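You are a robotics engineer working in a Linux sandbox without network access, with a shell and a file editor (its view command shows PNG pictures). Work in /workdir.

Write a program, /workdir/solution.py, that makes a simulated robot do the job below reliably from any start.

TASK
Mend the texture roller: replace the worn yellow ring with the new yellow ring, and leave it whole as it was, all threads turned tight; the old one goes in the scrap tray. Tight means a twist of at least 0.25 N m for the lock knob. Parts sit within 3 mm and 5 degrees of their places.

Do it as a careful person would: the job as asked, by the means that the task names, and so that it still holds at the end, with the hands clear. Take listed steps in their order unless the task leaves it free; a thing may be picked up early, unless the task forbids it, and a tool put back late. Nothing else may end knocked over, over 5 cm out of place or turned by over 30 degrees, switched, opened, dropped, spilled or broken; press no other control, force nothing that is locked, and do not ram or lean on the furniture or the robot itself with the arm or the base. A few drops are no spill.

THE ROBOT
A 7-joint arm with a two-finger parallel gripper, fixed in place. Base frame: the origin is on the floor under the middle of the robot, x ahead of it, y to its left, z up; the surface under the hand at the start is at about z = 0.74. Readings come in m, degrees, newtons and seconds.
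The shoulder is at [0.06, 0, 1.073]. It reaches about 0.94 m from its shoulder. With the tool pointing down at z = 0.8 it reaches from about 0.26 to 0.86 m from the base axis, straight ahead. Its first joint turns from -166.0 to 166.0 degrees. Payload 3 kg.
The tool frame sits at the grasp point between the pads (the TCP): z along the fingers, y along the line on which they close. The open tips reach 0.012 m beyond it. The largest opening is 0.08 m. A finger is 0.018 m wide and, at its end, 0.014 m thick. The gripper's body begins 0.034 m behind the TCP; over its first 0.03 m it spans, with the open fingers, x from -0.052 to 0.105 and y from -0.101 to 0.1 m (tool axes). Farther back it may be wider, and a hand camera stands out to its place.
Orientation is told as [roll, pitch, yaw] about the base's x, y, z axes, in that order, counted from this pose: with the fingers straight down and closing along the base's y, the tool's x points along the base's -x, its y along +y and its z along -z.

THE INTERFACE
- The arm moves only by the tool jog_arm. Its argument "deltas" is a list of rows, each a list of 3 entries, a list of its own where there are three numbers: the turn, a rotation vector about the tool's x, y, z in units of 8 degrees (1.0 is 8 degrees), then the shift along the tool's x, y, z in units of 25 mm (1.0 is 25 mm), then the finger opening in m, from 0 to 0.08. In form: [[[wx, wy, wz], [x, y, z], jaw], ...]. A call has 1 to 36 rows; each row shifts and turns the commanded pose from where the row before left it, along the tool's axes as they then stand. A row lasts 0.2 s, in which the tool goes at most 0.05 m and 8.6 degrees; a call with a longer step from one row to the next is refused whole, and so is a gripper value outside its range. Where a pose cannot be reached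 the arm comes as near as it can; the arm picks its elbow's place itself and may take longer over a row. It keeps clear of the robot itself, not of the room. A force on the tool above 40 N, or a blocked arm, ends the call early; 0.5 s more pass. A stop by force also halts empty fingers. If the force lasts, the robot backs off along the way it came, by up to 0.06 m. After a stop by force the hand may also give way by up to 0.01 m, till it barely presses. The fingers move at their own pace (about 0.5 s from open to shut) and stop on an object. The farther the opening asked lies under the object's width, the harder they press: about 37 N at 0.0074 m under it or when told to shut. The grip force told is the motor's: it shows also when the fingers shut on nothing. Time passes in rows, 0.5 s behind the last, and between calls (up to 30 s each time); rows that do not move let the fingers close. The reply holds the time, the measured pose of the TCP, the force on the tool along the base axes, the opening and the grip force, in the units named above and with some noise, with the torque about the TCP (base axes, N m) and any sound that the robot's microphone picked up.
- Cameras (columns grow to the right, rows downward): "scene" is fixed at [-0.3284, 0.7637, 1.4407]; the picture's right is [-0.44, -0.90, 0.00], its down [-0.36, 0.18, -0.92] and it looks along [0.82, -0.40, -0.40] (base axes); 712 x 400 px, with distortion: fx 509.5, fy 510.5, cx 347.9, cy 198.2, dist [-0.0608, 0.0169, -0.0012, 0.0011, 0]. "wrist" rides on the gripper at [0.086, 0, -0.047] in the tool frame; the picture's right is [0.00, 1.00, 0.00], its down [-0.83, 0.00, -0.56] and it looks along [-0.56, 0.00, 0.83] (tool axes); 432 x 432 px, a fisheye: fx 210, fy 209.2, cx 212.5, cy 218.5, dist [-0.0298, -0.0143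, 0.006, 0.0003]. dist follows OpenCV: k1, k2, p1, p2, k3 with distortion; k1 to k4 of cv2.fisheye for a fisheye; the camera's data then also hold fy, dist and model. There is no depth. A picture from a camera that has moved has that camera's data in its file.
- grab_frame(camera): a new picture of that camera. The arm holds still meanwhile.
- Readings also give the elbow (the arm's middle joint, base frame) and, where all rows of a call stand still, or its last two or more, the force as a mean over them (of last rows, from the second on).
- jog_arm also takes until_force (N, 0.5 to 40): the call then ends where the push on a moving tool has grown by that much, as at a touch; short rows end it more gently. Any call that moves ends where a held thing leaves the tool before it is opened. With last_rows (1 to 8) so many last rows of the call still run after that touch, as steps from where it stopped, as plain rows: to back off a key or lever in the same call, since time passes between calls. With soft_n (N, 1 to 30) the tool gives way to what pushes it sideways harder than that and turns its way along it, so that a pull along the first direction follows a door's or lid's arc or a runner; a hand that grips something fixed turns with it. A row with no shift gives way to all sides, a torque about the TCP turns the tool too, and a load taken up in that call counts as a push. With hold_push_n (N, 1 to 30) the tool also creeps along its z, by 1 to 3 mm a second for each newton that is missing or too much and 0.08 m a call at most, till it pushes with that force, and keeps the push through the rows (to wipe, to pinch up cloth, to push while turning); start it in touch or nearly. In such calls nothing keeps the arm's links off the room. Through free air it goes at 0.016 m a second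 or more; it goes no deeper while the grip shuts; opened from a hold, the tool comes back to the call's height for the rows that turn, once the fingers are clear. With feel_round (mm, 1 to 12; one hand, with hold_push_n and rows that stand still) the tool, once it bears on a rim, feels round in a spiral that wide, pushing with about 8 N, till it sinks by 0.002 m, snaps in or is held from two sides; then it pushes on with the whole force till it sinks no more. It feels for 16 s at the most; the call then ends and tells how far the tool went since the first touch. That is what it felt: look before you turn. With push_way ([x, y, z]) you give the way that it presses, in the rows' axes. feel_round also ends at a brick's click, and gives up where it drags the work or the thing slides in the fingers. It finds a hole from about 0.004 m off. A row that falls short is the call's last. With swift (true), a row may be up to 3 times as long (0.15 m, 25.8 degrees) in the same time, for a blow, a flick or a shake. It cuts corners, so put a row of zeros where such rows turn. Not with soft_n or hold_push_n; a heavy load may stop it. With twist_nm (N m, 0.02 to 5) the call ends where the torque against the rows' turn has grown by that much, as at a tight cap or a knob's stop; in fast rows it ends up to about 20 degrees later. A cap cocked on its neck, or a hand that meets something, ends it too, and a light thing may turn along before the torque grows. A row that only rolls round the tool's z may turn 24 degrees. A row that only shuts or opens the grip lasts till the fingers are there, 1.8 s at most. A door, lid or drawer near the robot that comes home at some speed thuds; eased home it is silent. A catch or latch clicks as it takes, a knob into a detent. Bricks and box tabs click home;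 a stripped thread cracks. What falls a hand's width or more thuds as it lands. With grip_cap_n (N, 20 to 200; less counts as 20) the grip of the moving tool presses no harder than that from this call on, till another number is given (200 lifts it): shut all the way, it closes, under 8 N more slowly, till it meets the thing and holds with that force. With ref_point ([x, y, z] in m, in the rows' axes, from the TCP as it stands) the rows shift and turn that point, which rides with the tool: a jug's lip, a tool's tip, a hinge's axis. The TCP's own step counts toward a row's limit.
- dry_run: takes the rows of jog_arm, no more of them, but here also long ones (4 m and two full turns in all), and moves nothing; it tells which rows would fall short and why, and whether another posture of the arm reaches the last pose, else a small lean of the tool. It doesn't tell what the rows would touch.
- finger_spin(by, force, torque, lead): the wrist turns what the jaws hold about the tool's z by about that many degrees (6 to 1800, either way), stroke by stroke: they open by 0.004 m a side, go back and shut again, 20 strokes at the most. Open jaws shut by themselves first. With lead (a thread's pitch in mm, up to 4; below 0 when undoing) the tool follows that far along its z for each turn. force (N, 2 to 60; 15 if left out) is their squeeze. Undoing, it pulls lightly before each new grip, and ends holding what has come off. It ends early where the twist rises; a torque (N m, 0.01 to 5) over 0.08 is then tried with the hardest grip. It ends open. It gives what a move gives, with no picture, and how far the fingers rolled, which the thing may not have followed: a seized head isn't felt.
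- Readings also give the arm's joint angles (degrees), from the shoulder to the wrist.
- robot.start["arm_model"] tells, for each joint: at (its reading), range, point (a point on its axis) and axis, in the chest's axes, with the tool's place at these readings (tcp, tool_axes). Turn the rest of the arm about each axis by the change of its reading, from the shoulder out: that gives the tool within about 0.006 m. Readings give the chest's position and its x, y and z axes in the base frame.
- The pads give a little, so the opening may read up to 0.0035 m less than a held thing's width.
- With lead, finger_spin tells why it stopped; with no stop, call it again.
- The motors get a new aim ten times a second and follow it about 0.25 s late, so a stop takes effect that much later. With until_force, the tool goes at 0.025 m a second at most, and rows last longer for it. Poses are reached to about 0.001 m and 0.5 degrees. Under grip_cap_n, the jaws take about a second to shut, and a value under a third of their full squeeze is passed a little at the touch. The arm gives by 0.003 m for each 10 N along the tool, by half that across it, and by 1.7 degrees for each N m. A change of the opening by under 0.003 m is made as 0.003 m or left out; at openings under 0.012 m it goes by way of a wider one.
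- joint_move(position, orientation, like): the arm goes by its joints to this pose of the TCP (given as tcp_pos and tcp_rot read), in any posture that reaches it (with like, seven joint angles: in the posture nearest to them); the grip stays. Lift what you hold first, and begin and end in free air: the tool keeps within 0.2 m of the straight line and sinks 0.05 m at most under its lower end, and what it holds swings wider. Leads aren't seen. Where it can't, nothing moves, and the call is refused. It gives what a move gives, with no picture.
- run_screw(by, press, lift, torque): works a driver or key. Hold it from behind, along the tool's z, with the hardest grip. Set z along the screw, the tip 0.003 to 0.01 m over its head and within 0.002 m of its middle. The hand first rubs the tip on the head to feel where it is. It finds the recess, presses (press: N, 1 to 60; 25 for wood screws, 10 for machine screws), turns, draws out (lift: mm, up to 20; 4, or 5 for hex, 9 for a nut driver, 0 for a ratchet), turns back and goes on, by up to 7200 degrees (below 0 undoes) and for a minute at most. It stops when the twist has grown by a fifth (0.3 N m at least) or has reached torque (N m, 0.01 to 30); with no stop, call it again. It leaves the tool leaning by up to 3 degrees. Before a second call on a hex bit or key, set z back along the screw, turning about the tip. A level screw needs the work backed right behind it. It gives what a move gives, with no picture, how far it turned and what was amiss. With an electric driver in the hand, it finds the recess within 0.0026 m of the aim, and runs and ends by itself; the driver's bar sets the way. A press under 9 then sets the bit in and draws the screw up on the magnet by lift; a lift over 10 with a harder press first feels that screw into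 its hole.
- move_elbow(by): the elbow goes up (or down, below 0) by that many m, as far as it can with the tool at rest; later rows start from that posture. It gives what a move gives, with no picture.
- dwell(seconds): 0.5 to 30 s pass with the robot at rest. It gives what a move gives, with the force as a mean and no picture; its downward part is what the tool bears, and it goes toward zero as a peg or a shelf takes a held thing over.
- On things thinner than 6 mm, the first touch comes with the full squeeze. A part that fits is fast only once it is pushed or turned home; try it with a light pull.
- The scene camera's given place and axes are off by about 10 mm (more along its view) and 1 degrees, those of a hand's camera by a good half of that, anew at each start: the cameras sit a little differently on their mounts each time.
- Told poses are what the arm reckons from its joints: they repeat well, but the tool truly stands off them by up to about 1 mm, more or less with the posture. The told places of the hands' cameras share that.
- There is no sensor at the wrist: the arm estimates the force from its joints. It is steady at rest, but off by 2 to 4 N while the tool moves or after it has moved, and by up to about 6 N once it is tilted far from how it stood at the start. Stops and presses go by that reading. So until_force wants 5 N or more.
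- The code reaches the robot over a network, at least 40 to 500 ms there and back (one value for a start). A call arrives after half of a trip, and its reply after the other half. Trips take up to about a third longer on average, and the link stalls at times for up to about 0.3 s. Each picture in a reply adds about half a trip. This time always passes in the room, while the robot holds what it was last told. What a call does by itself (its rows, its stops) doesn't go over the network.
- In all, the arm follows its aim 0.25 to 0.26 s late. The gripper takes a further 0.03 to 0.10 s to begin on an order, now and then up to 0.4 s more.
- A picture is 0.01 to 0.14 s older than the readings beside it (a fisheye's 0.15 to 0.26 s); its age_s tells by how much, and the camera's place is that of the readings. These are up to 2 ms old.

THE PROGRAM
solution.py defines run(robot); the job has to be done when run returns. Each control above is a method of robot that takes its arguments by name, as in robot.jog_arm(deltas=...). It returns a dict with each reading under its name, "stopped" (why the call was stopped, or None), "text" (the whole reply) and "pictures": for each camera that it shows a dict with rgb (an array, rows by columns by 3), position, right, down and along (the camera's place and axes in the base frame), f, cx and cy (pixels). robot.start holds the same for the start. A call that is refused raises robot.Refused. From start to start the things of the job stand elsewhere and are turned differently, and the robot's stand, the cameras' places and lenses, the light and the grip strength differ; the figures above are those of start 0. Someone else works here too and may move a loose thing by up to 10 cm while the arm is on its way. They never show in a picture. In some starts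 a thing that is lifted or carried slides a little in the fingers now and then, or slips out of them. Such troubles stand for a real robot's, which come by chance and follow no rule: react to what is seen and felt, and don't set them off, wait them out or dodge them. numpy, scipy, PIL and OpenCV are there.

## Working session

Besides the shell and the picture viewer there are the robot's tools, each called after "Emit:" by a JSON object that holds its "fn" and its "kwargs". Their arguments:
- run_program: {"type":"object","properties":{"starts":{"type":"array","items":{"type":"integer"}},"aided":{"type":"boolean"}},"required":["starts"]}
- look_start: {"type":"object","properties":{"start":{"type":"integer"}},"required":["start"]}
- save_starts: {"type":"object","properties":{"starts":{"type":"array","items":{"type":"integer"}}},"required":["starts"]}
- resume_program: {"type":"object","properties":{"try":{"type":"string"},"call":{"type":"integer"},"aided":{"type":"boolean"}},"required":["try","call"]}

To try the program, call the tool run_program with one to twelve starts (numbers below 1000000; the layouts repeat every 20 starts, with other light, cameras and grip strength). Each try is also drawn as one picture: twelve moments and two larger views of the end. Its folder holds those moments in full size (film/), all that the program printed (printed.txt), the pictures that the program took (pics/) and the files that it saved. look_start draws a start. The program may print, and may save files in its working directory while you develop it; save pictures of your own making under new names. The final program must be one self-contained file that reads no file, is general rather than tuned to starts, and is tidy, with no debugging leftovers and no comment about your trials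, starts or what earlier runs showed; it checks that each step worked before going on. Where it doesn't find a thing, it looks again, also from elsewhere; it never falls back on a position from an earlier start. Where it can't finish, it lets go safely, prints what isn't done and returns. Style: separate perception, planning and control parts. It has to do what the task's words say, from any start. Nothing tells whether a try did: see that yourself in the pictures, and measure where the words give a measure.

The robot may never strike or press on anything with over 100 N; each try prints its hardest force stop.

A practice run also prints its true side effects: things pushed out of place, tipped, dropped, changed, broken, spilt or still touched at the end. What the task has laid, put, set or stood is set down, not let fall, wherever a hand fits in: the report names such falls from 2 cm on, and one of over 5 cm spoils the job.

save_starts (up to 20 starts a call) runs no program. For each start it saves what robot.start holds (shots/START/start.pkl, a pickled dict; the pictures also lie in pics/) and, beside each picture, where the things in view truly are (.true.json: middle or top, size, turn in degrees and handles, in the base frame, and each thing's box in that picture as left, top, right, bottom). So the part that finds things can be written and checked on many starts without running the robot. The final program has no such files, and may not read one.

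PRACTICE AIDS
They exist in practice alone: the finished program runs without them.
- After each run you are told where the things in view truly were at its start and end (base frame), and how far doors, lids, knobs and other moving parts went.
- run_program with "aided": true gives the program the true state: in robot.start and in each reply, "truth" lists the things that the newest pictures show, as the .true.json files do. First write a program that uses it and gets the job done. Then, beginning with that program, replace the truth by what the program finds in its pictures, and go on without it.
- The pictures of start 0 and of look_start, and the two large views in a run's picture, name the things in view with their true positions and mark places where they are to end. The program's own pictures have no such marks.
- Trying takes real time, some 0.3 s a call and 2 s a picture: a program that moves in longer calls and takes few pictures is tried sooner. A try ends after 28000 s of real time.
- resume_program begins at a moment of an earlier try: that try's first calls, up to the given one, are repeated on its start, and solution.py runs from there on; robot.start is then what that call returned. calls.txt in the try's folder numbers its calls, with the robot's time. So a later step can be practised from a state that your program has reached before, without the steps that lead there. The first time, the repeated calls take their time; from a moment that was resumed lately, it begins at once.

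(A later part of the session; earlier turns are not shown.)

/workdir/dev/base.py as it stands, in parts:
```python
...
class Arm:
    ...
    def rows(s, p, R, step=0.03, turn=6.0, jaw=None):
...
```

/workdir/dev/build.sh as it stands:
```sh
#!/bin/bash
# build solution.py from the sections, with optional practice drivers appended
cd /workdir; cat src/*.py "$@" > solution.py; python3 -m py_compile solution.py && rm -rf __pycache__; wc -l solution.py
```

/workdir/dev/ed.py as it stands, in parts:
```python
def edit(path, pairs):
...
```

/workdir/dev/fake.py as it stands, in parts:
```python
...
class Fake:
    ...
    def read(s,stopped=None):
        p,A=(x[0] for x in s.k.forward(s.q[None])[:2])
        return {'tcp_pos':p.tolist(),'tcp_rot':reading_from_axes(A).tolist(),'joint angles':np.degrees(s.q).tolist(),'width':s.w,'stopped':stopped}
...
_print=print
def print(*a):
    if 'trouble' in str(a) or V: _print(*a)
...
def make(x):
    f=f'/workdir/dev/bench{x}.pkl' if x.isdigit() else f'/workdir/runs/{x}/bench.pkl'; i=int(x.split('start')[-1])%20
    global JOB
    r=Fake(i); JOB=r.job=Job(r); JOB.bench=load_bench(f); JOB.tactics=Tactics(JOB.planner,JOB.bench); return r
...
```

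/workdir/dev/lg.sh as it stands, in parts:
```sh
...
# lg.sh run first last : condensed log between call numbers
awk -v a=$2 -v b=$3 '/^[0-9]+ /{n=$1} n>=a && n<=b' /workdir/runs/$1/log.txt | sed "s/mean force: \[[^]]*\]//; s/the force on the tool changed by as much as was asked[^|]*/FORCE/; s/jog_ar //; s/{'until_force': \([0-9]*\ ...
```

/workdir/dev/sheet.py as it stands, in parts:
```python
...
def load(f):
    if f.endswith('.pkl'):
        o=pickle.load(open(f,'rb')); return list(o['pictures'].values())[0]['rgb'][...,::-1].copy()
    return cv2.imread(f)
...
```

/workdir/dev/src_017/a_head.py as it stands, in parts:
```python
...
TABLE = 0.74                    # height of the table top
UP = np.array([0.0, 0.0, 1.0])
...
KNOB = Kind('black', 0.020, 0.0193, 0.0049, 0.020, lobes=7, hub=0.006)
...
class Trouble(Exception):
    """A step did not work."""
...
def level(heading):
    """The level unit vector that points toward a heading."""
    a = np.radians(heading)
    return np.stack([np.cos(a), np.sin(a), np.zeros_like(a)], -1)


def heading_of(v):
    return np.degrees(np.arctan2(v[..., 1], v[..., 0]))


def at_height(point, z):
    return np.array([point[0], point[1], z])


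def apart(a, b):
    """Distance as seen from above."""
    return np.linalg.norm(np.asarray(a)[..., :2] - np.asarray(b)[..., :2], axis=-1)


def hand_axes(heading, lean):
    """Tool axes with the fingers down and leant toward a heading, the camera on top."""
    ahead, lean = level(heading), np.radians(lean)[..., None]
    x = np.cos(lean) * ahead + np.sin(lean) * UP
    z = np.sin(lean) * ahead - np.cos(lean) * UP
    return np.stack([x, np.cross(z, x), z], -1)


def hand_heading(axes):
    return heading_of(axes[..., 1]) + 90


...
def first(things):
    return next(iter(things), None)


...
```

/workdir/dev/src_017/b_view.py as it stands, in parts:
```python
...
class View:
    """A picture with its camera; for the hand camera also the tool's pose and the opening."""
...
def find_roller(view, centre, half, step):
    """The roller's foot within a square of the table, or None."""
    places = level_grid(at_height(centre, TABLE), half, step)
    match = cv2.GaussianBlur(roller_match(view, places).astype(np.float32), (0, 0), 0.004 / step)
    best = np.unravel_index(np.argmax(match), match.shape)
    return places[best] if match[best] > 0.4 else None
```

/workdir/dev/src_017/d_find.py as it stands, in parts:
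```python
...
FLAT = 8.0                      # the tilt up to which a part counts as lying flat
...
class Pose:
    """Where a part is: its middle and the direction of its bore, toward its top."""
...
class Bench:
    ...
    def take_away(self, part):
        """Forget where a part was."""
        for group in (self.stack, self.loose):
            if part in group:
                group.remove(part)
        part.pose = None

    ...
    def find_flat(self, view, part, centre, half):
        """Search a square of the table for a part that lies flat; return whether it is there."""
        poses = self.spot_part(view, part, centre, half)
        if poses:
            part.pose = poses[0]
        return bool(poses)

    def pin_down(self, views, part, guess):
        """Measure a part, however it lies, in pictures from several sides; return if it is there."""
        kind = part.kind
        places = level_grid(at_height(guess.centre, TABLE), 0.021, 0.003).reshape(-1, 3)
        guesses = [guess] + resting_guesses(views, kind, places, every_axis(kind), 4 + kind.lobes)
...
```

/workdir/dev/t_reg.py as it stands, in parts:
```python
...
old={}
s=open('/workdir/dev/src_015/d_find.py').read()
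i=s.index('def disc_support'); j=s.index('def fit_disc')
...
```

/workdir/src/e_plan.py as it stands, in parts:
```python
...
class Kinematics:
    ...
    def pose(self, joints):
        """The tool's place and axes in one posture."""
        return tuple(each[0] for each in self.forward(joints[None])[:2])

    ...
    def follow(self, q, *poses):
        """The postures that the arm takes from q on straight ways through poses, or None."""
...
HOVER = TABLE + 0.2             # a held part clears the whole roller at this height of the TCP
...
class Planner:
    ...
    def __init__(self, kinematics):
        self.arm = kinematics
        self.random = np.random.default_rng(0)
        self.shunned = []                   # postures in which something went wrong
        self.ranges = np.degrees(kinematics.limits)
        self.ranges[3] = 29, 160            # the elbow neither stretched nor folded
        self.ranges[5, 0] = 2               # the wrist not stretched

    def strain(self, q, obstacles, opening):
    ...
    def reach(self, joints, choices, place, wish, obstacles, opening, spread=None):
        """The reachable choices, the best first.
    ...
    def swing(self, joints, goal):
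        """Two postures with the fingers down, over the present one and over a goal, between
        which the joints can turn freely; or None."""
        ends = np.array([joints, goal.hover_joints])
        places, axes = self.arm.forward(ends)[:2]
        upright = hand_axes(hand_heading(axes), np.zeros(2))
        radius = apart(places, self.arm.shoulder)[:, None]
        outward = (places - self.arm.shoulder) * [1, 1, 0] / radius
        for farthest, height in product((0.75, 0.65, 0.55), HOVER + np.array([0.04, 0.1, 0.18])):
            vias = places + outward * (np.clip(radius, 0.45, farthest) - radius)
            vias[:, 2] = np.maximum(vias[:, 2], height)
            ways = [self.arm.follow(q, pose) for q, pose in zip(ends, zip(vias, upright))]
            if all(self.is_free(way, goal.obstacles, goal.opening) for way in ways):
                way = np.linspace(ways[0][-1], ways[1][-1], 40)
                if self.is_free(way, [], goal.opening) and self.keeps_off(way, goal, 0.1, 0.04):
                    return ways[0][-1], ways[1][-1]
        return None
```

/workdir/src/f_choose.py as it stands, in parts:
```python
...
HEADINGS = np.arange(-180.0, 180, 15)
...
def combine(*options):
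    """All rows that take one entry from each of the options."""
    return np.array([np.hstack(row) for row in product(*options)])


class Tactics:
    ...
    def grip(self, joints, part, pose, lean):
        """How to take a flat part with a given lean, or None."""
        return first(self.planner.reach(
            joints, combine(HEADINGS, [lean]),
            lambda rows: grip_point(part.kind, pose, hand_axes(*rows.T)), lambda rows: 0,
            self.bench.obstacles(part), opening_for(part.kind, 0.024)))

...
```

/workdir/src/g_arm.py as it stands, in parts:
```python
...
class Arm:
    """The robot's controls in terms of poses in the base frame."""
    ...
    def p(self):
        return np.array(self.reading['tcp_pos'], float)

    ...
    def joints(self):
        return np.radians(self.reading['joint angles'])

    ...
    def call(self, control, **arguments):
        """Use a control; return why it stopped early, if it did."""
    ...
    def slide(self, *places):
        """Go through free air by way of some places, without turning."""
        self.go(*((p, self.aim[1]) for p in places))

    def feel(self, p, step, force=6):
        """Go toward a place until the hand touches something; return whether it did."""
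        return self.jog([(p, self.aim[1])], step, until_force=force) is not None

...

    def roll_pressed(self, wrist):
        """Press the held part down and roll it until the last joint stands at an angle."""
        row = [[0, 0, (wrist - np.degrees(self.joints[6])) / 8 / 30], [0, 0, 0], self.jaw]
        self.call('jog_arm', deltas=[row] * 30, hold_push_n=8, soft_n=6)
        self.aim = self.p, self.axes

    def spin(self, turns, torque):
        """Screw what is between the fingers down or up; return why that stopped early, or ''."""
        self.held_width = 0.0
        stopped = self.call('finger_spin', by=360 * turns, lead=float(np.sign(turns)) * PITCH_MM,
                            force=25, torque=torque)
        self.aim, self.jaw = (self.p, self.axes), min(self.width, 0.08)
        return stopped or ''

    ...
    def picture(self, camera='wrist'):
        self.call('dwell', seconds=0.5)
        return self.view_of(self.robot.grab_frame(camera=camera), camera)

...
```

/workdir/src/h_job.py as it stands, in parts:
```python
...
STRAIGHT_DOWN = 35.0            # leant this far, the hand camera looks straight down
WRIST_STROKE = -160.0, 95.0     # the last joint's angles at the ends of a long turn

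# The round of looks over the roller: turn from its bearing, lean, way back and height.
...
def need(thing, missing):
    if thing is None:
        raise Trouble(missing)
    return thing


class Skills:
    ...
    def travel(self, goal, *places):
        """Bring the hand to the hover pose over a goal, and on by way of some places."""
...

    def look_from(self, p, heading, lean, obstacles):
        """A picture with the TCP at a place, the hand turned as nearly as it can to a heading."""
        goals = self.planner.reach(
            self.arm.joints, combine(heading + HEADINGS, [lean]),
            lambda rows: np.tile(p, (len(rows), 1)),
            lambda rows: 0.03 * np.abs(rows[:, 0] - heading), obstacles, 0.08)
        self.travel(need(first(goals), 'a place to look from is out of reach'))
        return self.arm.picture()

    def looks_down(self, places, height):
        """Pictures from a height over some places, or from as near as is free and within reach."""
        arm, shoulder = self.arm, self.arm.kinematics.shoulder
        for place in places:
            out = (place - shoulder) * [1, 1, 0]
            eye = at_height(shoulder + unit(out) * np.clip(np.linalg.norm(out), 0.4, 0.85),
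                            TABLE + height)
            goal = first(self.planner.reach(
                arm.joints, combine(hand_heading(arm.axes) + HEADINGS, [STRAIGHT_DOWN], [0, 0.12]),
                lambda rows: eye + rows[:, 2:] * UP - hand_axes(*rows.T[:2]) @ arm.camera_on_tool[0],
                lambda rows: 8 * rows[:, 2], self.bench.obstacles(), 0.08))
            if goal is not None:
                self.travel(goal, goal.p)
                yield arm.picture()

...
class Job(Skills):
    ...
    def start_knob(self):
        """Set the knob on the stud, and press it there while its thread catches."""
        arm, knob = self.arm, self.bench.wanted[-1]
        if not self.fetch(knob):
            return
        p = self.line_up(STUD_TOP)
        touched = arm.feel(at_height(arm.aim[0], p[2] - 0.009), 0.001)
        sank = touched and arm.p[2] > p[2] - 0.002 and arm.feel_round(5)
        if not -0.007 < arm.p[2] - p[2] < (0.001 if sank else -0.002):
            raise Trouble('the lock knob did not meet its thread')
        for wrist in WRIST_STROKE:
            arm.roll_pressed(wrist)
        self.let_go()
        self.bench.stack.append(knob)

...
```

Emit:
{"fn": "resume_program", "kwargs": {"try": "019_start221", "call": 270, "aided": true}}

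```text
start 221: the program ran to its end; ended at 800 s after 28 calls; force stops 0; side effects: roll knob is still touched; picture: runs/032_start221/film.png
truly, at the start (base frame, m): red ring middle [0.3, 0.755, 0.776], turned 0.0 degrees; white spacer middle [0.3, 0.755, 0.79], turned 0.0 degrees; new yellow ring middle [0.417, 0.71, 0.75], turned 29.0 degrees; white spacer middle [0.3, 0.755, 0.819], turned 0.0 degrees; green ring middle [0.3, 0.755, 0.834], turned 0.0 degrees; white spacer middle [0.3, 0.755, 0.848], turned 0.0 degrees; red ring middle [0.3, 0.755, 0.863], turned 0.0 degrees; end flange middle [0.3, 0.755, 0.878], turned 0.0 degrees; lock knob middle [0.3, 0.755, 0.893], turned 0.0 degrees; worn yellow ring middle [0.3, 0.755, 0.805], turned 0.0 degrees; scrap tray top [0.03, 0.785, 0.744], turned 0.0 degrees
truly, at the end (base frame, m): red ring middle [0.3, 0.755, 0.776], turned -1.0 degrees; white spacer middle [0.3, 0.755, 0.79], turned -1.0 degrees; new yellow ring middle [0.3, 0.755, 0.805], turned 46.0 degrees; white spacer middle [0.299, 0.755, 0.819], turned 43.0 degrees; green ring middle [0.3, 0.756, 0.834], turned 32.0 degrees; white spacer middle [0.3, 0.756, 0.848], turned -29.0 degrees; red ring middle [0.3, 0.756, 0.863], turned 15.0 degrees; end flange middle [0.3, 0.756, 0.878], turned -16.0 degrees; lock knob middle [0.3, 0.755, 0.901], turned -38.0 degrees; worn yellow ring middle [0.031, 0.787, 0.754], turned 164.0 degrees; scrap tray top [0.03, 0.785, 0.744], turned 0.0 degrees; scrap tray middle [0.03, 0.785, 0.757], turned 0.0 degrees; leaflet middle [0.345, 1.072, 0.873], turned -1.0 degrees
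start 770.9 [0.299, 0.7552, 0.9078] [-0.1, -0.1, 165.5] -84.6 0.0393 [-0.6, -2.1, -1.3] stopped in row 12: the force on the tool changed by as much 
    a [([0.3, 0.755, 0.902], 0, 51.0)]
pull False 772.8 [0.3005, 0.7559, 0.915] [-0.2, -0.1, 165.4] -84.8 0.0393 [0.6, 0.1, 0.2] 
     [([0.301, 0.756, 0.909], 0, 51.0)]
down 775.6 [0.299, 0.7552, 0.9076] [-0.1, -0.1, 165.5] -84.6 0.0393 [-0.7, -3.7, 1.7] stopped in row 8: the force on the tool changed by as much a
roll 0.01 777.2 [0.299, 0.7552, 0.9076] [-0.1, -0.1, 165.5] -84.6 0.0393 [-1.2, -5.6, 7.7] 
     [([0.3, 0.755, 0.902], 0, 52.0)]
pull True 778.6 [0.299, 0.7552, 0.9076] [-0.1, -0.1, 165.5] -84.6 0.0393 [-0.8, -3.8, 2.3] stopped in row 3: the force on the tool changed by as much a
     [([0.3, 0.755, 0.902], 0, 52.0)]
roll 10 780.5 [0.2991, 0.7553, 0.9076] [-0.1, 0.0, 155.5] -75.0 0.0393 [-0.2, -4.6, 8.3] 
     [([0.3, 0.755, 0.902], 0, 42.0)]
pull False 782.4 [0.2991, 0.7553, 0.9076] [0.0, 0.0, 155.5] -75.0 0.0393 [0.4, -2.9, 1.0] 
     [([0.3, 0.755, 0.902], 0, 42.0)]
down 783.9 [0.2991, 0.7553, 0.9076] [0.0, 0.0, 155.5] -75.0 0.0393 [0.0, -3.7, 5.4] 
roll 20 785.6 [0.2992, 0.7554, 0.9075] [-0.1, -0.1, 135.5] -55.8 0.0393 [-0.6, -1.4, 6.6] 
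     [([0.3, 0.755, 0.902], 0, 22.0)]
pull False 787.5 [0.2992, 0.7554, 0.9076] [-0.1, 0.0, 135.5] -55.8 0.0393 [0.7, 0.4, -2.5] 
     [([0.3, 0.755, 0.902], 0, 22.0)]
down 789.2 [0.2992, 0.7554, 0.9075] [-0.1, -0.1, 135.5] -55.8 0.0393 [0.4, -1.1, 2.7] 
roll 30 791.0 [0.2994, 0.7555, 0.9074] [-0.1, -0.3, 105.5] -27.0 0.0393 [1.3, -1.6, 8.3] 
     [([0.3, 0.755, 0.902], 0, -8.0)]
pull False 792.9 [0.2994, 0.7555, 0.9074] [0.0, -0.2, 105.5] -27.0 0.0393 [1.0, -0.3, -0.5] 
     [([0.3, 0.755, 0.902], 0, -8.0)]
down 794.4 [0.2994, 0.7555, 0.9074] [0.0, -0.3, 105.4] -27.0 0.0393 [0.7, -1.4, 4.3] 
roll 30 796.2 [0.2998, 0.7557, 0.9073] [0.0, -0.2, 75.7] 1.5 0.0393 [-0.5, -3.5, 8.6] 
     [([0.3, 0.755, 0.901], 0, -38.0)]
pull False 798.1 [0.2998, 0.7557, 0.9073] [0.0, -0.2, 75.7] 1.5 0.0393 [-0.2, -1.4, 0.3] 
     [([0.3, 0.755, 0.901], 0, -38.0)]
down 799.6 [0.2998, 0.7557, 0.9073] [0.0, -0.2, 75.7] 1.5 0.0393 [-0.5, -1.9, 3.9]
```

Emit:
{"fn": "resume_program", "kwargs": {"try": "028_start319", "call": 239, "aided": true}}

```text
start 319: the program ran to its end; ended at 810 s after 28 calls; force stops 0; side effects: roll knob is still touched; picture: runs/033_start319/film.png
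truly, at the start (base frame, m): red ring middle [0.711, 0.286, 0.776], turned -45.0 degrees; white spacer middle [0.711, 0.286, 0.79], turned -45.0 degrees; new yellow ring middle [0.722, 0.063, 0.75], turned 8.0 degrees; white spacer middle [0.711, 0.286, 0.819], turned -45.0 degrees; green ring middle [0.711, 0.286, 0.834], turned -45.0 degrees; white spacer middle [0.711, 0.286, 0.848], turned -45.0 degrees; red ring middle [0.711, 0.286, 0.863], turned -45.0 degrees; end flange middle [0.711, 0.286, 0.878], turned -45.0 degrees; lock knob middle [0.711, 0.286, 0.893], turned -45.0 degrees; worn yellow ring middle [0.711, 0.286, 0.805], turned -45.0 degrees; scrap tray top [0.541, 0.498, 0.744], turned -45.0 degrees
truly, at the end (base frame, m): red ring middle [0.711, 0.286, 0.776], turned -45.0 degrees; white spacer middle [0.711, 0.286, 0.79], turned -45.0 degrees; new yellow ring middle [0.71, 0.287, 0.805], turned 23.0 degrees; white spacer middle [0.711, 0.287, 0.819], turned -45.0 degrees; green ring middle [0.711, 0.287, 0.834], turned 30.0 degrees; white spacer middle [0.711, 0.287, 0.848], turned -105.0 degrees; red ring middle [0.71, 0.286, 0.863], turned 0.0 degrees; end flange middle [0.711, 0.285, 0.878], turned 0.0 degrees; lock knob middle [0.711, 0.286, 0.901], turned -104.0 degrees; worn yellow ring middle [0.538, 0.498, 0.754], turned -150.0 degrees; scrap tray top [0.541, 0.498, 0.744], turned -45.0 degrees; scrap tray middle [0.541, 0.498, 0.757], turned -45.0 degrees; leaflet middle [0.953, 0.585, 0.873], turned -62.0 degrees
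start 777.8 [0.7114, 0.2866, 0.9075] [0.3, 0.4, 59.7] -30.5 0.0389 [0.7, 0.1, 1.4] stopped in row 4: it sank and bears again, or is held from t
    a [([0.711, 0.286, 0.902], 0, -12.0)]
pull False 779.9 [0.7119, 0.2868, 0.9125] [0.4, 0.3, 59.7] -30.6 0.0389 [0.6, 0.9, 0.5] 
     [([0.711, 0.286, 0.906], 0, -12.0)]
down 782.6 [0.7114, 0.2867, 0.908] [0.4, 0.4, 59.7] -30.5 0.0387 [-1.0, -1.3, 4.6] 
roll 0.01 784.3 [0.7114, 0.2867, 0.908] [0.4, 0.3, 59.8] -30.6 0.0387 [-2.4, -2.1, 8.0] 
     [([0.711, 0.286, 0.902], 0, -13.0)]
pull False 786.4 [0.7114, 0.2867, 0.908] [0.6, 0.3, 59.7] -30.7 0.0387 [1.0, -0.4, -0.2] 
     [([0.711, 0.286, 0.902], 0, -13.0)]
down 788.1 [0.7114, 0.2867, 0.908] [0.6, 0.4, 59.8] -30.7 0.0387 [0.0, -1.3, 3.2] 
roll 10 789.8 [0.7114, 0.2866, 0.9078] [0.0, 0.4, 49.6] -21.0 0.0385 [-1.9, -2.0, 8.7] 
     [([0.711, 0.286, 0.902], 0, -24.0)]
pull False 791.9 [0.7114, 0.2866, 0.9077] [0.0, 0.5, 49.7] -21.0 0.0385 [0.7, -0.5, 1.3] 
     [([0.711, 0.286, 0.902], 0, -24.0)]
down 793.5 [0.7114, 0.2866, 0.9077] [-0.1, 0.5, 49.7] -21.0 0.0385 [-0.4, -1.0, 4.6] 
roll 20 795.3 [0.7115, 0.2865, 0.9077] [-0.2, 0.4, 29.9] -2.7 0.0385 [-3.3, -1.4, 7.6] 
     [([0.711, 0.286, 0.902], 0, -43.0)]
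pull False 797.4 [0.7115, 0.2865, 0.9077] [-0.3, 0.4, 29.9] -2.7 0.0385 [0.0, 0.1, -0.7] 
     [([0.711, 0.286, 0.902], 0, -43.0)]
down 799.5 [0.7115, 0.2865, 0.9077] [-0.3, 0.5, 29.9] -2.7 0.0385 [-0.2, 0.0, -0.8] stopped in row 3: the force on the tool changed by as much a
roll 30 801.4 [0.7117, 0.2863, 0.9076] [-0.4, 0.4, -0.1] 25.0 0.0385 [-5.4, -3.3, 8.1] 
     [([0.711, 0.286, 0.901], 0, -73.0)]
pull True 803.1 [0.7116, 0.2863, 0.9076] [-0.3, 0.4, -0.1] 25.0 0.0385 [-0.3, 0.5, -0.6] stopped in row 3: the force on the tool changed by as much a
     [([0.711, 0.286, 0.902], 0, -73.0)]
roll 30 805.4 [0.7114, 0.286, 0.907] [-0.2, 0.4, -30.1] 52.5 0.0385 [-1.9, -1.2, 8.6] 
     [([0.711, 0.286, 0.901], 0, -103.0)]
pull False 807.5 [0.7114, 0.286, 0.907] [-0.3, 0.5, -30.1] 52.5 0.0385 [0.7, -0.2, 0.7] 
     [([0.711, 0.286, 0.901], 0, -103.0)]
down 809.7 [0.7114, 0.286, 0.907] [-0.3, 0.5, -30.0] 52.5 0.0385 [0.6, -0.1, 1.1] stopped in row 3: the force on the tool changed by as much a
```

```bash
cd /workdir && cat dev/ed.py && cat > /tmp/e1.py <<'EOF'
exec(open('dev/ed.py').read())
edit('g_arm.py',[(("    def roll_pressed","    def spin("),'''    def roll_pressed(self):
        """Press the held part down and screw it in by a quarter turn, if the wrist has room."""
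        turn = np.clip(np.degrees(self.kinematics.limits[6, 1] - self.joints[6]) - 20, 0, 90)
        row = [[0, 0, turn / 8 / 15], [0, 0, 0], self.jaw]
        self.call('jog_arm', deltas=[row] * 15, hold_push_n=8, soft_n=6)
        self.aim = self.p, self.axes

    def is_held_down(self):
        """Pull lightly; return whether the held part stays where it is."""
        before = self.p
        self.feel(before + 0.006 * UP, 0.001, 8)
        return self.p[2] < before[2] + 0.003

''')])
edit('h_job.py',[("WRIST_STROKE = -160.0, 95.0     # the last joint's angles at the ends of a long turn\n",""),
("""        for wrist in WRIST_STROKE:
            arm.roll_pressed(wrist)
""","""        arm.roll_pressed()
        if not arm.is_held_down():
            raise Trouble('the lock knob did not catch its thread')
""")])
edit('d_find.py',[("""        part.pose = pose
        return True

    def confirm""","""        part.pose = pose
        if kind == KNOB and pose.tilt < FLAT and apart(pose.centre, self.axis) < 0.005:
            self.take_away(part)
            self.stack.append(part)
        return True

    def confirm""")])
EOF
python3 /tmp/e1.py; grep -n "def roll_pressed" -A16 src/g_arm.py; head -40 runs/028_start315/log.txt | cut -c1-200
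```

```text
def edit(path, pairs):
    path='/workdir/src/'+path
    s=open(path).read()
    for a,b in pairs:
        if isinstance(a,tuple):
            assert s.count(a[0])==1,(path,a,s.count(a[0]))
            i=s.index(a[0]); j=s.index(a[1],i) if a[1] else len(s)
            s=s[:i]+b+s[j:]
        else:
            assert s.count(a)==1,(path,a,s.count(a)); s=s.replace(a,b)
    open(path,'w').write(s)
119:    def roll_pressed(self):
120-        """Press the held part down and screw it in by a quarter turn, if the wrist has room."""
121-        turn = np.clip(np.degrees(self.kinematics.limits[6, 1] - self.joints[6]) - 20, 0, 90)
122-        row = [[0, 0, turn / 8 / 15], [0, 0, 0], self.jaw]
123-        self.call('jog_arm', deltas=[row] * 15, hold_push_n=8, soft_n=6)
124-        self.aim = self.p, self.axes
125-
126-    def is_held_down(self):
127-        """Pull lightly; return whether the held part stays where it is."""
128-        before = self.p
129-        self.feel(before + 0.006 * UP, 0.001, 8)
130-        return self.p[2] < before[2] + 0.003
131-
132-    def spin(self, turns, torque):
133-        """Screw what is between the fingers down or up; return why that stopped early, or ''."""
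134-        self.held_width = 0.0
135-        stopped = self.call('finger_spin', by=360 * turns, lead=float(np.sign(turns)) * PITCH_MM,
-- call 0
## look at the bench
     plan look_from [-250.201    0.   ] cost 0.43 [ 0.289 -0.637  1.1  ] [-70.  23.  -0.  83.  -0.  74.   0.]
1 jog_ar 11  t4 [0.2904, -0.6368, 1.1013] [0.0, 0.0, -70.4] F [0.3, 0.3, -0.3] w 0.08   
3 PICTURE [-67.  22.  -4.  84.   2.  74.  -1.]
     plan look_from NONE
##   trouble: a place to look from is out of reach
-- call 3
## look at the bench
     plan look_from [-250.201    0.   ] cost 0.36 [ 0.289 -0.637  1.1  ] [-43.  26. -35.  83.  15.  75.  -9.]
4 jog_ar 1  t8 [0.29, -0.6368, 1.1008] [0.0, -0.1, -70.2] F [1.0, 0.0, -0.6] w 0.08  mean force: [0.99, -0.09, -0.63] 
6 PICTURE [-67.  22.  -4.  84.   2.  74.  -1.]
     plan look_from NONE
##   trouble: a place to look from is out of reach
-- call 6
## look at the bench
     plan look_from [-250.201    0.   ] cost 0.40 [ 0.289 -0.637  1.1  ] [-98.  26.  35.  83. -15.  75.   9.]
7 jog_ar 1  t11 [0.29, -0.6368, 1.1008] [0.0, -0.1, -70.2] F [1.0, -0.2, -0.8] w 0.08  mean force: [1.03, -0.1, -0.61] 
9 PICTURE [-67.  22.  -4.  84.   2.  74.  -1.]
     plan look_from NONE
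##   trouble: a place to look from is out of reach
-- call 9
## look at the bench
     plan look_from [-220.201    0.   ] cost 1.03 [ 0.289 -0.637  1.1  ] [-70.  23.  -0.  83.  -0.  74. -30.]
10 jog_ar 5  t16 [0.2897, -0.637, 1.1011] [0.0, 0.0, -40.1] F [0.9, 0.8, -0.6] w 0.08   
12 PICTURE [-72.  22.   2.  83.  -1.  74. -30.]
     plan look_from [-340.066    0.   ] cost 1.01 [ 0.332 -0.75   0.97 ] [-70.  62.  -0.  35.   0.  82.  90.]
13 jog_ar 18  t22 [0.3321, -0.7503, 0.9705] [-0.1, -0.1, -160.0] F [-0.9, -1.3, -1.6] w 0.08   
15 PICTURE [-65.  64. -15.  34.  14.  84.  87.]
     plan look_from [-250.066    0.   ] cost 0.81 [ 0.332 -0.75   0.97 ] [-70.  62.  -0.  35.   0.  82.   0.]
16 jog_ar 13  t27 [0.3328, -0.7499, 0.9712] [0.0, 0.1, -70.1] F [0.7, -1.0, -0.2] w 0.08   
18 PICTURE [-68.  63.  -6.  33.   5.  83.  -1.]
     plan look_from [-160.066    0.   ] cost 0.80 [ 0.332 -0.75   0.97 ] [-70.  62.  -0.  35.   0.  82. -90.]
19 jog_ar 13  t32 [0.3328, -0.7502, 0.9714] [-0.1, 0.0, 19.9] F [1.2, 0.3, 0.1] w 0.08   
21 PICTURE [-71.  63.   4.  35.  -3.  83. -89.]
     plan look_from [-70.066   0.   ] cost 0.81 [ 0.332 -0.75   0.97 ] [ -70.   62.   -0.   35.    0.   82. -180.]
22 jog_ar 13  t37 [0.3326, -0.7502, 0.971] [-0.1, 0.1, 109.9] F [0.9, -1.3, -0.2] w 0.08   
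24 PICTURE [ -75.   63.   13.   35.  -11.   83. -177.]
     plan look_from [-90.066  46.   ] cost 1.03 [ 0.332 -0.75   0.95 ] [ -61.   41.  -14.   91.  -50.    8. -111.]
25 jog_ar 8  t41 [0.333, -0.7502, 0.9514] [-0.1, 46.1, 89.7] F [-0.5, 0.1, -1.1] w 0.08   
```

```bash
cd /workdir && L=$(grep -n 'worn yellow ring has slipped' runs/028_start305/log.txt | head -1 | cut -d: -f1); tail -n +$((L-8)) runs/028_start305/log.txt | sed "s/mean force: \[[^]]*\]//; s/the force on the tool changed by as much as was asked[^|]*/FORCE/; s/jog_ar //; s/{'until_force': \([0-9]*\)}/uf\1/; s/, /,/g" | cut -c1-200 | head -70; cat dev/fake.py
```

```text
142 10  t591 [0.3481,0.6532,0.939] [-0.3,45.7,-150.3] F [-1.2,2.3,-2.8] w 0.0788   
144 PICTURE [ 37.  34.  36. 105. -92.  40. -74.]
     find_stud [-0.65 -0.26  0.  ] 
145 2  t596 [0.3465,0.6525,0.9] [-0.5,45.9,-150.4] F [-0.4,1.9,0.2] w 0.0788   
146 22 uf6 t602 [0.3464,0.6529,0.8136] [-0.5,45.8,-150.5] F [2.0,0.3,-0.9] w 0.0788   
147 1  t603 [0.3459,0.6539,0.8145] [0.1,46.1,-150.0] F [-1.1,-0.5,-1.9] w 0.0788   
148 1 {'grip_cap_n': 40} t604 [0.3458,0.6538,0.8143] [0.2,46.1,-150.0] F [-0.9,-0.4,-2.0] w 0.0543   
149 20 uf15 t608 [0.3457,0.6536,0.8726] [0.1,46.2,-150.1] F [-1.9,1.2,-3.2] w 0.0158 stopped in row 13: the held thing left the tool; the commanded pose is now the measured one  
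##   the worn yellow ring has slipped out of the fingers
-- call 149
## look for the worn yellow ring
     plan looks_down [14.828 35.     0.   ] cost 0.32 [0.304 0.642 1.022] [ 58.  21.  18. 104. -51.  49. -88.]
150 1  t609 [0.3457,0.6536,0.8726] [0.1,46.2,-150.1] F [-1.8,0.8,-3.1] w 0.0648   
151 3  t610 [0.345,0.6534,0.9393] [0.2,46.1,-150.1] F [-0.3,1.1,-3.8] w 0.0648   
152 4  t612 [0.3039,0.6415,1.0213] [0.1,34.8,-165.0] F [-0.6,3.7,-0.6] w 0.0798   
154 PICTURE [ 36.  26.  44. 103. -63.  56. -83.]
     spot_part worn yellow ring: ['[0.3494 0.6557 0.805 ] tilt 0 worn yellow ring err [-0.6 -0.3  0. ] tilt 0','[0.3492 0.6556 0.814 ] tilt 0 worn yellow ring err [-0.8 -0.4  9. ] tilt 0','[0.3501 0.6
     plan looks_down [29.943 35.     0.   ] cost 0.39 [0.337 0.579 0.877] [ 32.  32.  35. 117. -88.  33. -75.]
155 7  t623 [0.3371,0.5786,0.8762] [-0.2,35.0,-150.1] F [-0.6,0.8,1.5] w 0.0798   
157 PICTURE [ 30.  32.  37. 117. -89.  33. -75.]
     plan looks_down [150.015  35.      0.   ] cost 0.91 [0.437 0.668 0.877] [45. 59. 15. 60. 24. 68. 73.]
158 3  t626 [0.3367,0.5784,0.9401] [-0.2,34.9,-150.1] F [0.4,4.5,-3.6] w 0.0798   
159 5  t628 [0.3361,0.579,0.9799] [0.1,-0.1,-149.8] F [-1.6,2.8,-2.7] w 0.0798   
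160 joint_ 0  t634 [0.4278,0.6529,0.9797] [-0.1,0.0,-30.1] F [2.4,1.1,-3.2] w 0.0798   [60. 42.  2. 69. -1. 69. 91.]
161 8  t636 [0.438,0.6688,0.8769] [0.1,35.0,-29.7] F [-2.1,3.3,1.6] w 0.0798   
163 PICTURE [44. 59. 16. 60. 23. 68. 73.]
     plan looks_down [-29.857  35.      0.   ] cost 0.65 [0.27  0.72  0.877] [ 80.  62.   4.  52. -36.  83. -58.]
164 3  t639 [0.437,0.6688,0.9401] [0.1,34.9,-29.8] F [0.4,2.9,-0.7] w 0.0798   
165 5  t642 [0.4295,0.6537,0.9799] [0.3,0.3,-29.7] F [2.1,2.2,-1.0] w 0.0798   
166 joint_ 0  t647 [0.2695,0.7201,0.9797] [0.0,0.0,150.2] F [1.1,1.8,-1.1] w 0.0798   [ 60.  44.  21.  69. -16.  70. -69.]
167 8  t649 [0.2698,0.7198,0.8776] [0.1,35.2,150.0] F [0.9,-0.6,-3.1] w 0.0798   
169 PICTURE [ 78.  62.   7.  51. -38.  84. -58.]
     fit_disc pin_down yellow 0.31 moved [ 0.1 -0.  -0.2] tilt 1.5 worn yellow ring err [-0.5 -0.3 -0.2] tilt 0 
     fit_disc pin_down yellow 0.12 moved [ -2.4   0.2 -12.8] tilt 11.8 red ring err [ -6.    3.9 -38.8] tilt 0 
     fit_disc pin_down yellow 0.13 moved [ 2.  -0.3  3.1] tilt 26.6 red ring err [  4.5  -8.6 -13.1] tilt 0 
     pin_down worn yellow ring True [0.3495 0.6557 0.8048] tilt 0 worn yellow ring err [-0.5 -0.3 -0.2] tilt 0 (5s)
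-- call 169
## lay the worn yellow ring straight
     plan first [-37.78  50.     0.  ] cost 1.68 [0.347 0.658 0.813] [ 79.  68.  -2.  54. -42.  86. -51.]
170 3  t661 [0.27,0.7193,0.9403] [0.0,35.1,150.0] F [1.7,1.9,-4.0] w 0.0798   
171 7  t663 [0.3472,0.6569,0.8729] [-0.1,50.0,142.2] F [0.9,-1.0,-1.7] w 0.0798   
173 PICTURE [ 78.  61.   0.  58. -44.  89. -53.]
174 15 uf6 t671 [0.3464,0.6576,0.8128] [-0.1,50.0,142.2] F [0.4,-0.7,-0.7] w 0.0798   
175 1 {'grip_cap_n': 40} t673 [0.3464,0.6577,0.8129] [-0.1,50.0,142.3] F [0.4,-0.7,-0.5] w 0.054   
176 19 uf15 t677 [0.3466,0.6574,0.9076] [-0.1,50.0,142.3] F [1.9,0.2,-5.4] w 0.054   
     plan spots [-82.67    0.      0.405] cost 0.91 [0.405 0.543 0.756] [ 58.  44.   0. 103.   0.  33. -40.]
     plan bring [-217.628   47.5  ] cost 1.88 [0.407 0.542 0.759] [50. 50. -3. 95. 61. 61. 41.]
     plan bring [-217.628   50.   ] cost 1.94 [0.407 0.542 0.758] [49. 51. -3. 94. 62. 63. 40.]
     plan bring [-217.628   45.   ] cost 2.18 [0.407 0.542 0.761] [51. 49. -4. 95. 60. 59. 43.]
     plan bring [-202.628   45.   ] cost 2.51 [0.407 0.543 0.761] [51. 54. -5. 86. 50. 70. 39.]
     plan bring [-202.628   47.5  ] cost 2.58 [0.407 0.542 0.759] [52. 55. -7. 84. 53. 73. 38.]
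     plan bring [-187.628   45.   ] cost 2.67 [0.407 0.543 0.761] [51. 59. -4. 75. 40. 80. 36.]
     plan bring [-187.628   47.5  ] cost 2.76 [0.408 0.543 0.759] [ 54.  62. -10.  72.  46.  85.  34.]
     plan bring [-172.628   45.   ] cost 2.98 [0.407 0.544 0.761] [51. 66. -4. 61. 31. 90. 31.]
     plan bring [52.372 45.   ] cost 3.03 [0.404 0.541 0.761] [  50.   44.    7.  105. -161.   14.  -21.]
     plan bring [-202.628   50.   ] cost 3.04 [0.408 0.542 0.758] [49. 56. -4. 83. 51. 74. 39.]
     low_route None 
     low_route None 
     low_route None 
     low_route None 
     low_route None 
     low_route None 
     low_route None 
     low_route None 
     low_route [0.347 0.658 0.933] [0.379 0.591 0.933] [0.397 0.555 0.821] [0.404 0.541 0.821] 
177 15  t688 [0.4031,0.5418,0.8209] [0.0,45.3,-127.7] F [-0.8,0.2,-2.1] w 0.054   
179 PICTURE [  48.   36.    7.  108. -154.   10.  -27.]
     fit_disc look_at_hold yellow 0.65 moved [-0.   0.1  0.2] tilt 4.7 worn yellow ring err [-1.1 -0.1  0.6] tilt 5 
     blend [0.4 0.3 0.6] worn yellow ring err [-1.2 -0.3 -0.2] tilt 5 
180 12 uf6 t694 [0.4029,0.5415,0.7645] [0.0,45.3,-127.7] F [-0.5,2.2,-1.1] w 0.054   
"""kinematics-only dry run of the job, perception replaced by belief"""
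exec(open('/workdir/dev/load.py').read())
import time
class Fake:
    class Refused(Exception): pass
    def __init__(s,i):
        s.start=dict(start(i)); s.k=Kinematics(s.start); s.q=np.radians(s.start['joint angles']); s.w=0.08; s.job=None; s.swings=0; s.high=0; s.n=0
        s.start.update(s.read())
    def read(s,stopped=None):
        p,A=(x[0] for x in s.k.forward(s.q[None])[:2])
        return {'tcp_pos':p.tolist(),'tcp_rot':reading_from_axes(A).tolist(),'joint angles':np.degrees(s.q).tolist(),'width':s.w,'stopped':stopped}
    def jog_arm(s,deltas,until_force=None,feel_round=None,grip_cap_n=None,**k):
        s.n+=1; j=s.job
        if feel_round: return s.read('it sank')
        p,A=(x[0] for x in s.k.forward(s.q[None])[:2])
        for w,d,jaw in deltas:
            assert np.linalg.norm(d)<=2 and np.linalg.norm(w)<=1.075
            p=p+A@np.array(d)*0.025; A=A@Rotation.from_rotvec(np.radians(np.array(w)*8)).as_matrix()
            q,ok=s.k.solve(s.q[None],p,A)
            if not ok[0]: return s.read('short')
            s.q=q[0]
            if jaw>0.03: s.w=jaw
            if j.hold is not None:
                under=j.hold.pose(p,A).centre[2]-j.hold.part.kind.clearance(A@j.hold.axis)-TABLE; on=apart(p,j.bench.axis)<0.03
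                if under>0.09 and not (on and under<STUD_TOP): s.high+=0.2
                floor=(min(SEATS[len(j.bench.stack)],1) if j.hold.part.kind!=KNOB else STUD_TOP-0.003) if on else 0
                if until_force==6 and under<floor: return s.read('force')
        if grip_cap_n: s.w=s.want
        return s.read()
    def joint_move(s,position,like,orientation):
        s.q=np.radians(like); s.swings+=100 if s.job.hold else 1; return s.read()
    def dwell(s,seconds): return s.read()
    def finger_spin(s,by,**k):
        s.w=0.04 if by<0 else 0.06
        if by<0: s.q=s.k.solve(s.q[None],*(x[0]+d for x,d in zip(s.k.forward(s.q[None])[:2],(0.013*UP,0))))[0][0]
        return s.read('come off' if by<0 else 'torque asked for')
Arm.picture=lambda self,c='wrist':type('V',(),{'tool':(self.p,self.axes)})
Skills.look_at_hold=lambda self:self.arm.picture()
Bench.refresh=lambda *a:None; Bench.confirm=lambda *a:True
find_stud=lambda v,a:a
find_tray=lambda v,c,h:JOB.bench.tray
Job.inspect=lambda self:setattr(self,'inspected',True)
_close=Skills.close_on
def close_on(self,part,pose): self.arm.robot.want=Hold.of(part,pose,self.arm.p,self.arm.axes).width-0.001; return _close(self,part,pose)
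Skills.close_on=close_on
_print=print
def print(*a):
    if 'trouble' in str(a) or V: _print(*a)
V='-v' in sys.argv
def load_bench(f):
    d=pickle.load(open(f,'rb'))
    if not isinstance(d,dict): return d
    b=Bench.__new__(Bench); b.axis=d['axis']; b.fixed=[globals()[n](**k) for n,k in d['fixed']]; b.places=d['places']; b.room=d['room']
    b.tray=Tray(**d['tray']); b.stack=[Part(n,k) for n,k in BUILD]; b.worn=b.stack[2]; b.new=Part('new yellow ring',YELLOW,Pose(**d['new']))
    b.wanted=[b.new if p is b.worn else p for p in b.stack]; b.loose=[b.new]; return b
def make(x):
    f=f'/workdir/dev/bench{x}.pkl' if x.isdigit() else f'/workdir/runs/{x}/bench.pkl'; i=int(x.split('start')[-1])%20
    global JOB
    r=Fake(i); JOB=r.job=Job(r); JOB.bench=load_bench(f); JOB.tactics=Tactics(JOB.planner,JOB.bench); return r
if __name__=='__main__':
  for x in [x for x in sys.argv[1:] if x!='-v']:
    t=time.time(); r=make(x)
    _print(x,JOB.work(),'swings',r.swings,'high %.1f s'%r.high,'calls',r.n,'%.0fs'%(time.time()-t))
```

```bash
cd /workdir && L=$(grep -n '^180 ' runs/028_start305/log.txt | head -1 | cut -d: -f1); tail -n +$L runs/028_start305/log.txt | sed "s/mean force: \[[^]]*\]//; s/the force on the tool changed by as much as was asked[^|]*/FORCE/; s/jog_ar //; s/{'until_force': \([0-9]*\)}/uf\1/; s/, /,/g" | cut -c1-200 | head -40; grep -E "^(17[0-9]|18[0-9]) " runs/028_start305/calls.txt | cut -c1-100 | head -3
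```

```text
180 12 uf6 t694 [0.4029,0.5415,0.7645] [0.0,45.3,-127.7] F [-0.5,2.2,-1.1] w 0.054   
181 14 uf6 t697 [0.4025,0.5416,0.7584] [0.1,45.1,-127.6] F [-1.2,1.6,-1.0] w 0.0538 stopped in row 9: FORCE
182 1  t698 [0.4026,0.5416,0.7584] [0.1,45.0,-127.6] F [-0.9,1.6,-1.8] w 0.0688   
-- call 182
## put the worn yellow ring in the scrap tray
     plan grip [-90.   0.] cost 0.64 [0.405 0.543 0.756] [ 39.  47.  19. 102. -24.  35. -17.]
183 7  t700 [0.4021,0.5417,0.9405] [0.1,44.9,-127.6] F [-0.6,1.3,-3.8] w 0.0688   
##   trouble: there is no free way
-- call 183
## put the worn yellow ring in the scrap tray
     plan grip [-45.   0.] cost 0.58 [0.405 0.543 0.756] [ 39.  47.  19. 102. -24.  35. -62.]
##   trouble: there is no free way
-- call 183
## put the worn yellow ring in the scrap tray
     plan grip [-90.   0.] cost 0.61 [0.405 0.543 0.756] [ 58.  44.   0. 103.   0.  33. -32.]
##   trouble: there is no free way
-- call 183
## put the worn yellow ring in the scrap tray
     plan grip [-30.   0.] cost 0.61 [0.405 0.543 0.756] [ 51.  44.   6. 103.  -8.  33. -87.]
##   trouble: there is no free way
-- call 183
## put the worn yellow ring in the scrap tray
     plan grip [-60.   0.] cost 0.62 [0.405 0.543 0.756] [ 58.  44.   0. 103.   0.  33. -62.]
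##   trouble: there is no free way
-- call 183
184 2  t705 [0.4028,0.5423,0.9898] [0.1,44.9,-127.6] F [0.1,1.0,-0.8] w 0.0788   
## not done: put the worn yellow ring in the scrap tray
170 660.9 s jog_arm
171 663.3 s jog_arm
172 664.5 s dwell
```

```bash
cd /workdir && cat > /tmp/e2.py <<'EOF'
exec(open('dev/ed.py').read())
edit('e_plan.py',[("""        self.ranges[5, 0] = 2               # the wrist not stretched
""","""        self.ranges[4] = -140, 140          # the wrist neither turned over
        self.ranges[5, 0] = 2               # nor stretched
"""),
("""        upright = hand_axes(hand_heading(axes), np.zeros(2))
        radius""","""        radius"""),
("""        for farthest, height in product((0.75, 0.65, 0.55), HOVER + np.array([0.04, 0.1, 0.18])):
            vias = places + outward * (np.clip(radius, 0.45, farthest) - radius)
            vias[:, 2] = np.maximum(vias[:, 2], height)
""","""        for turn, farthest, higher in product((0, -50, 50), (0.75, 0.65, 0.55), (0.04, 0.1, 0.18)):
            vias = places + outward * (np.clip(radius, 0.45, farthest) - radius)
            vias[:, 2] = np.maximum(vias[:, 2], HOVER + higher)
            upright = hand_axes(hand_heading(axes) + turn, np.zeros(2))
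""")])
edit('h_job.py',[(("    def look_from","    def looks_down"),'''    def look_from(self, p, heading, lean, obstacles):
        """A picture with the TCP at a place and the hand on a heading, as nearly as can be."""
        inward = level(heading_of(self.arm.kinematics.shoulder - p))
        goals = self.planner.reach(
            self.arm.joints, combine(heading + HEADINGS, [lean], [0, 0.02, 0.04]),
            lambda rows: p + rows[:, 2:] * inward,
            lambda rows: 0.03 * np.abs(rows[:, 0] - heading) + 40 * rows[:, 2], obstacles, 0.08)
        self.travel(need(first(goals), 'a place to look from is out of reach'))
        return self.arm.picture()

''')])
EOF
python3 /tmp/e2.py; cat dev/load.py; cat > /tmp/t1.py <<'EOF'
__name__='y'
exec(open('/workdir/dev/fake.py').read())
r=make('028_start305'); J=JOB; k=J.planner.arm
print(np.degrees(k.limits).round())
q=np.radians([48,36,7,108,-154,10,-27.]); p,A=k.pose(q); q=k.follow(q,(at_height(p,HOVER),A))[-1]; print(np.degrees(q).round())
part=J.bench.worn; g=J.tactics.grip(q,part,Pose(np.array([.405,.543,.75]),UP),0.0)
t=time.time(); s=J.planner.swing(q,g); _print(s and np.degrees(s).round(),time.time()-t)
for n in (3,12):
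    d,tr,_=pickle.load(open('/workdir/runs/028_start315/v%03d.pkl'%n,'rb')); v=View.__new__(View); v.__dict__=d; v.rgb=np.float32(v.rgb)
    _print(find_roller(v,np.array([.33,-.75,TABLE]),0.2,0.002))
EOF
python3 /tmp/t1.py; python3 - <<'EOF'
import json,glob,numpy as np
for i in range(20):
    for f in sorted(glob.glob(f'/workdir/shots/{i}/pics/*.true.json')):
        d=json.load(open(f)); d=d if isinstance(d,list) else d.get('things',d)
        k=[t for t in d if t['name']=='lock knob']
        if k: c=k[0]['centre']; print(i,c,round(np.hypot(c[0]-.06,c[1]),3)); break
EOF
```

```text
import glob, json, pickle, sys, numpy as np, cv2
np.set_printoptions(precision=4,suppress=True,linewidth=200)
SRC=''.join(open(f).read() for f in sorted(glob.glob('/workdir/src/*.py')))
exec(compile(SRC,'src','exec'))
def layout(i):
    t={}
    for cam in('scene','wrist'):
        for x in json.load(open(f'/workdir/shots/{i}/pics/000_{cam}.true.json'))['things']: t.setdefault(x['name'],x)
    return t
def start(i): return pickle.load(open(f'/workdir/shots/{i}/start.pkl','rb'))
def load_views(f):
    out=[]
    for d in pickle.load(open(f,'rb')):
        v=View.__new__(View); v.__dict__.update(d); out.append(v)
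    return out
SURV={s:f'/workdir/runs/00{6 if s in (0,5,10,13) else 7}_start{s}/views.pkl' for s in (0,5,10,13,9,15,18,4)}
def calibrated(s):
    import os
    V=load_views(SURV[s]); f=f'/workdir/dev/cal{s}.pkl'
    for v in V: v._edges={}
    if not os.path.exists(f): pickle.dump(calibrate(V),open(f,'wb'))
    m,P=pickle.load(open(f,'rb'))
    for v in V: v.correct(m); v.mask_hand()
    return V,m,P
def snap(run,i,m):
    o=pickle.load(open(glob.glob(f'/workdir/runs/{run}/snap_{i:03d}_*.pkl')[0],'rb')); s=start(9)
    R=axes_from_reading(s['tcp_rot']); oo,A=View(s['pictures']['wrist']).told
    v=View(o['pictures']['wrist'],(R.T@(oo-s['tcp_pos']),R.T@A),o['state']['width']); v.correct(m); v.mask_hand(); return v,o
None 0.9829072952270508
[ 0.33  -0.754  0.74 ]
[ 0.332 -0.75   0.74 ]
0 [0.781, 0.216, 0.893] 0.753
1 [0.3, 0.755, 0.893] 0.792
2 [0.357, 0.569, 0.893] 0.642
3 [0.357, 0.569, 0.893] 0.642
4 [0.322, -0.534, 0.893] 0.595
5 [0.35, 0.655, 0.893] 0.716
6 [0.555, -0.2, 0.893] 0.534
7 [0.755, -0.2, 0.893] 0.723
8 [0.569, 0.357, 0.893] 0.622
9 [0.569, 0.428, 0.893] 0.665
10 [0.3, 0.705, 0.893] 0.745
11 [0.25, 0.755, 0.893] 0.779
12 [0.251, -0.605, 0.893] 0.634
13 [0.3, 0.655, 0.893] 0.698
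14 [0.25, 0.655, 0.893] 0.682
15 [0.322, -0.746, 0.893] 0.791
16 [0.64, 0.357, 0.893] 0.681
17 [0.35, 0.705, 0.893] 0.762
18 [0.655, 0.05, 0.893] 0.597
19 [0.711, 0.286, 0.893] 0.711
```

```bash
cd /workdir && cat > /tmp/t1.py <<'EOF'
__name__='y'
exec(open('/workdir/dev/fake.py').read())
r=make('028_start305'); J=JOB; k=J.planner.arm
_print(np.degrees(k.limits).round())
q=np.radians([48,36,7,108,-154,10,-27.]); p,A=k.pose(q); q=k.follow(q,(at_height(p,HOVER),A))[-1]; _print(np.degrees(q).round())
p,A=k.pose(q); h=hand_heading(A)
for lean in (0,45):
  for turn in (0,-50,50,-90,90):
    w=k.follow(q,(at_height(p,HOVER+0.04),hand_axes(h+turn,float(lean))))
    _print(lean,turn,None if w is None else np.degrees(w[-1]).round())
EOF
python3 /tmp/t1.py; tail -3 runs/028_start305/calls.txt; grep -n "joint angles" -r runs/028_start305/printed.txt | head -2; grep -rn "REFUSED" runs/*/log.txt | cut -c1-330 | sort -t: -k3 | awk -F'REFUSED' '{print $2}' | cut -c1-200 | sort | uniq -c | sort -rn | head
```

```text
[[-164.  164.]
 [ -99.   99.]
 [-164.  164.]
 [   6.  174.]
 [-164.  164.]
 [ -33.  179.]
 [-209.  119.]]
[  61.   23.  -10.  109. -139.   -4.  -38.]
0 0 None
0 -50 None
0 50 None
0 -90 None
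0 90 None
45 0 [  75.   21.  -27.  109. -131.  -10.  -43.]
45 -50 [105.  22. -45. 119. -49.  33. -77.]
45 50 None
45 -90 [101.  35. -40.  97. -23.  68. -66.]
45 90 None
182 697.9 s jog_arm
183 700.2 s jog_arm
184 705.2 s jog_arm
     22  it found no way there; nothing moved
```

```bash
cd /workdir && cat > dev/drv_probe.py <<'EOF'

def run(robot):
    arm=Arm.__new__(Arm); arm.robot,arm.reading=robot,robot.start; arm.aim=arm.p,arm.axes; arm.jaw=0.07; arm.held_width=0
    def say(tag):
        r=arm.reading; print(tag,r['t'],r['tcp_pos'],r['tcp_rot'],r['joint angles'],(r.get('stopped') or '')[:60])
    say('start')
    arm.slide(arm.p+0.08*UP); say('up')
    for like,p,rot in (([58,25,0,103,0,52,-32],[0.40,0.54,1.02],[0,0,90]),):
        try: arm.call('joint_move',position=p,orientation=rot,like=like); say('jm')
        except Trouble as e: print(e)
EOF
dev/build.sh dev/drv_probe.py; grep -l "joint_move" runs/*/calls.txt | head -3; grep -rh -i "refus" runs/00*/printed.txt runs/01[0-2]*/printed.txt runs/00*/log.txt 2>/dev/null | cut -c1-220 | sort | uniq -c | head
```

```text
2009 solution.py
runs/005_start9/calls.txt
runs/008_start1/calls.txt
runs/009_start1/calls.txt
     12   trouble: joint_move was refused: it found no way there; nothing moved
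      3 ##   trouble: joint_move was refused: it found no way there; nothing moved
      1 232 joint_move REFUSED it found no way there; nothing moved
      1 310 joint_move REFUSED it found no way there; nothing moved
      1 329 joint_move REFUSED it found no way there; nothing moved
```

Emit:
{"fn": "resume_program", "kwargs": {"try": "028_start305", "call": 183, "aided": true}}

```text
start 305: the program ran to its end; ended at 707 s after 2 calls; force stops 0; side effects: none; picture: runs/034_start305/film.png
truly, at the start (base frame, m): red ring middle [0.35, 0.655, 0.776], turned 0.0 degrees; white spacer middle [0.35, 0.655, 0.79], turned 0.0 degrees; new yellow ring middle [0.322, 0.772, 0.75], turned 64.0 degrees; white spacer middle [0.35, 0.655, 0.819], turned 0.0 degrees; green ring middle [0.35, 0.655, 0.834], turned 0.0 degrees; white spacer middle [0.35, 0.655, 0.848], turned 0.0 degrees; red ring middle [0.35, 0.655, 0.863], turned 0.0 degrees; end flange middle [0.35, 0.655, 0.878], turned 0.0 degrees; lock knob middle [0.35, 0.655, 0.893], turned 0.0 degrees; worn yellow ring middle [0.35, 0.655, 0.805], turned 0.0 degrees; scrap tray top [0.08, 0.685, 0.744], turned 0.0 degrees
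truly, at the end (base frame, m): red ring middle [0.35, 0.655, 0.776], turned 0.0 degrees; white spacer middle [0.349, 0.656, 0.79], turned 0.0 degrees; new yellow ring middle [0.322, 0.772, 0.75], turned 64.0 degrees; white spacer middle [0.093, 0.52, 0.744], turned 1.0 degrees; green ring middle [0.574, 0.662, 0.75], turned 45.0 degrees; white spacer middle [0.19, 0.495, 0.744], turned -44.0 degrees; red ring middle [0.429, 0.447, 0.75], turned -44.0 degrees; end flange middle [0.525, 0.54, 0.745], turned -1.0 degrees; lock knob middle [0.287, 0.493, 0.75], turned 70.0 degrees; worn yellow ring middle [0.405, 0.544, 0.75], turned 91.0 degrees; scrap tray top [0.08, 0.685, 0.744], turned 0.0 degrees; scrap tray middle [0.08, 0.685, 0.757], turned 0.0 degrees
start 700.2 [0.4019, 0.5417, 0.9404] [0.1, 44.9, -127.6] [56.5, 22.7, -5.2, 110.8, -131.3, -2.5, -47.8] 
up 702.4 [0.4037, 0.5413, 1.0197] [0.1, 45.0, -127.6] [93.7, 23.2, -49.0, 107.4, -121.3, -18.5, -48.4] 
jm 707.0 [0.4001, 0.5405, 1.0202] [0.0, 0.0, 89.8] [57.3, 18.2, 0.6, 101.8, -0.3, 60.0, -31.8]
```

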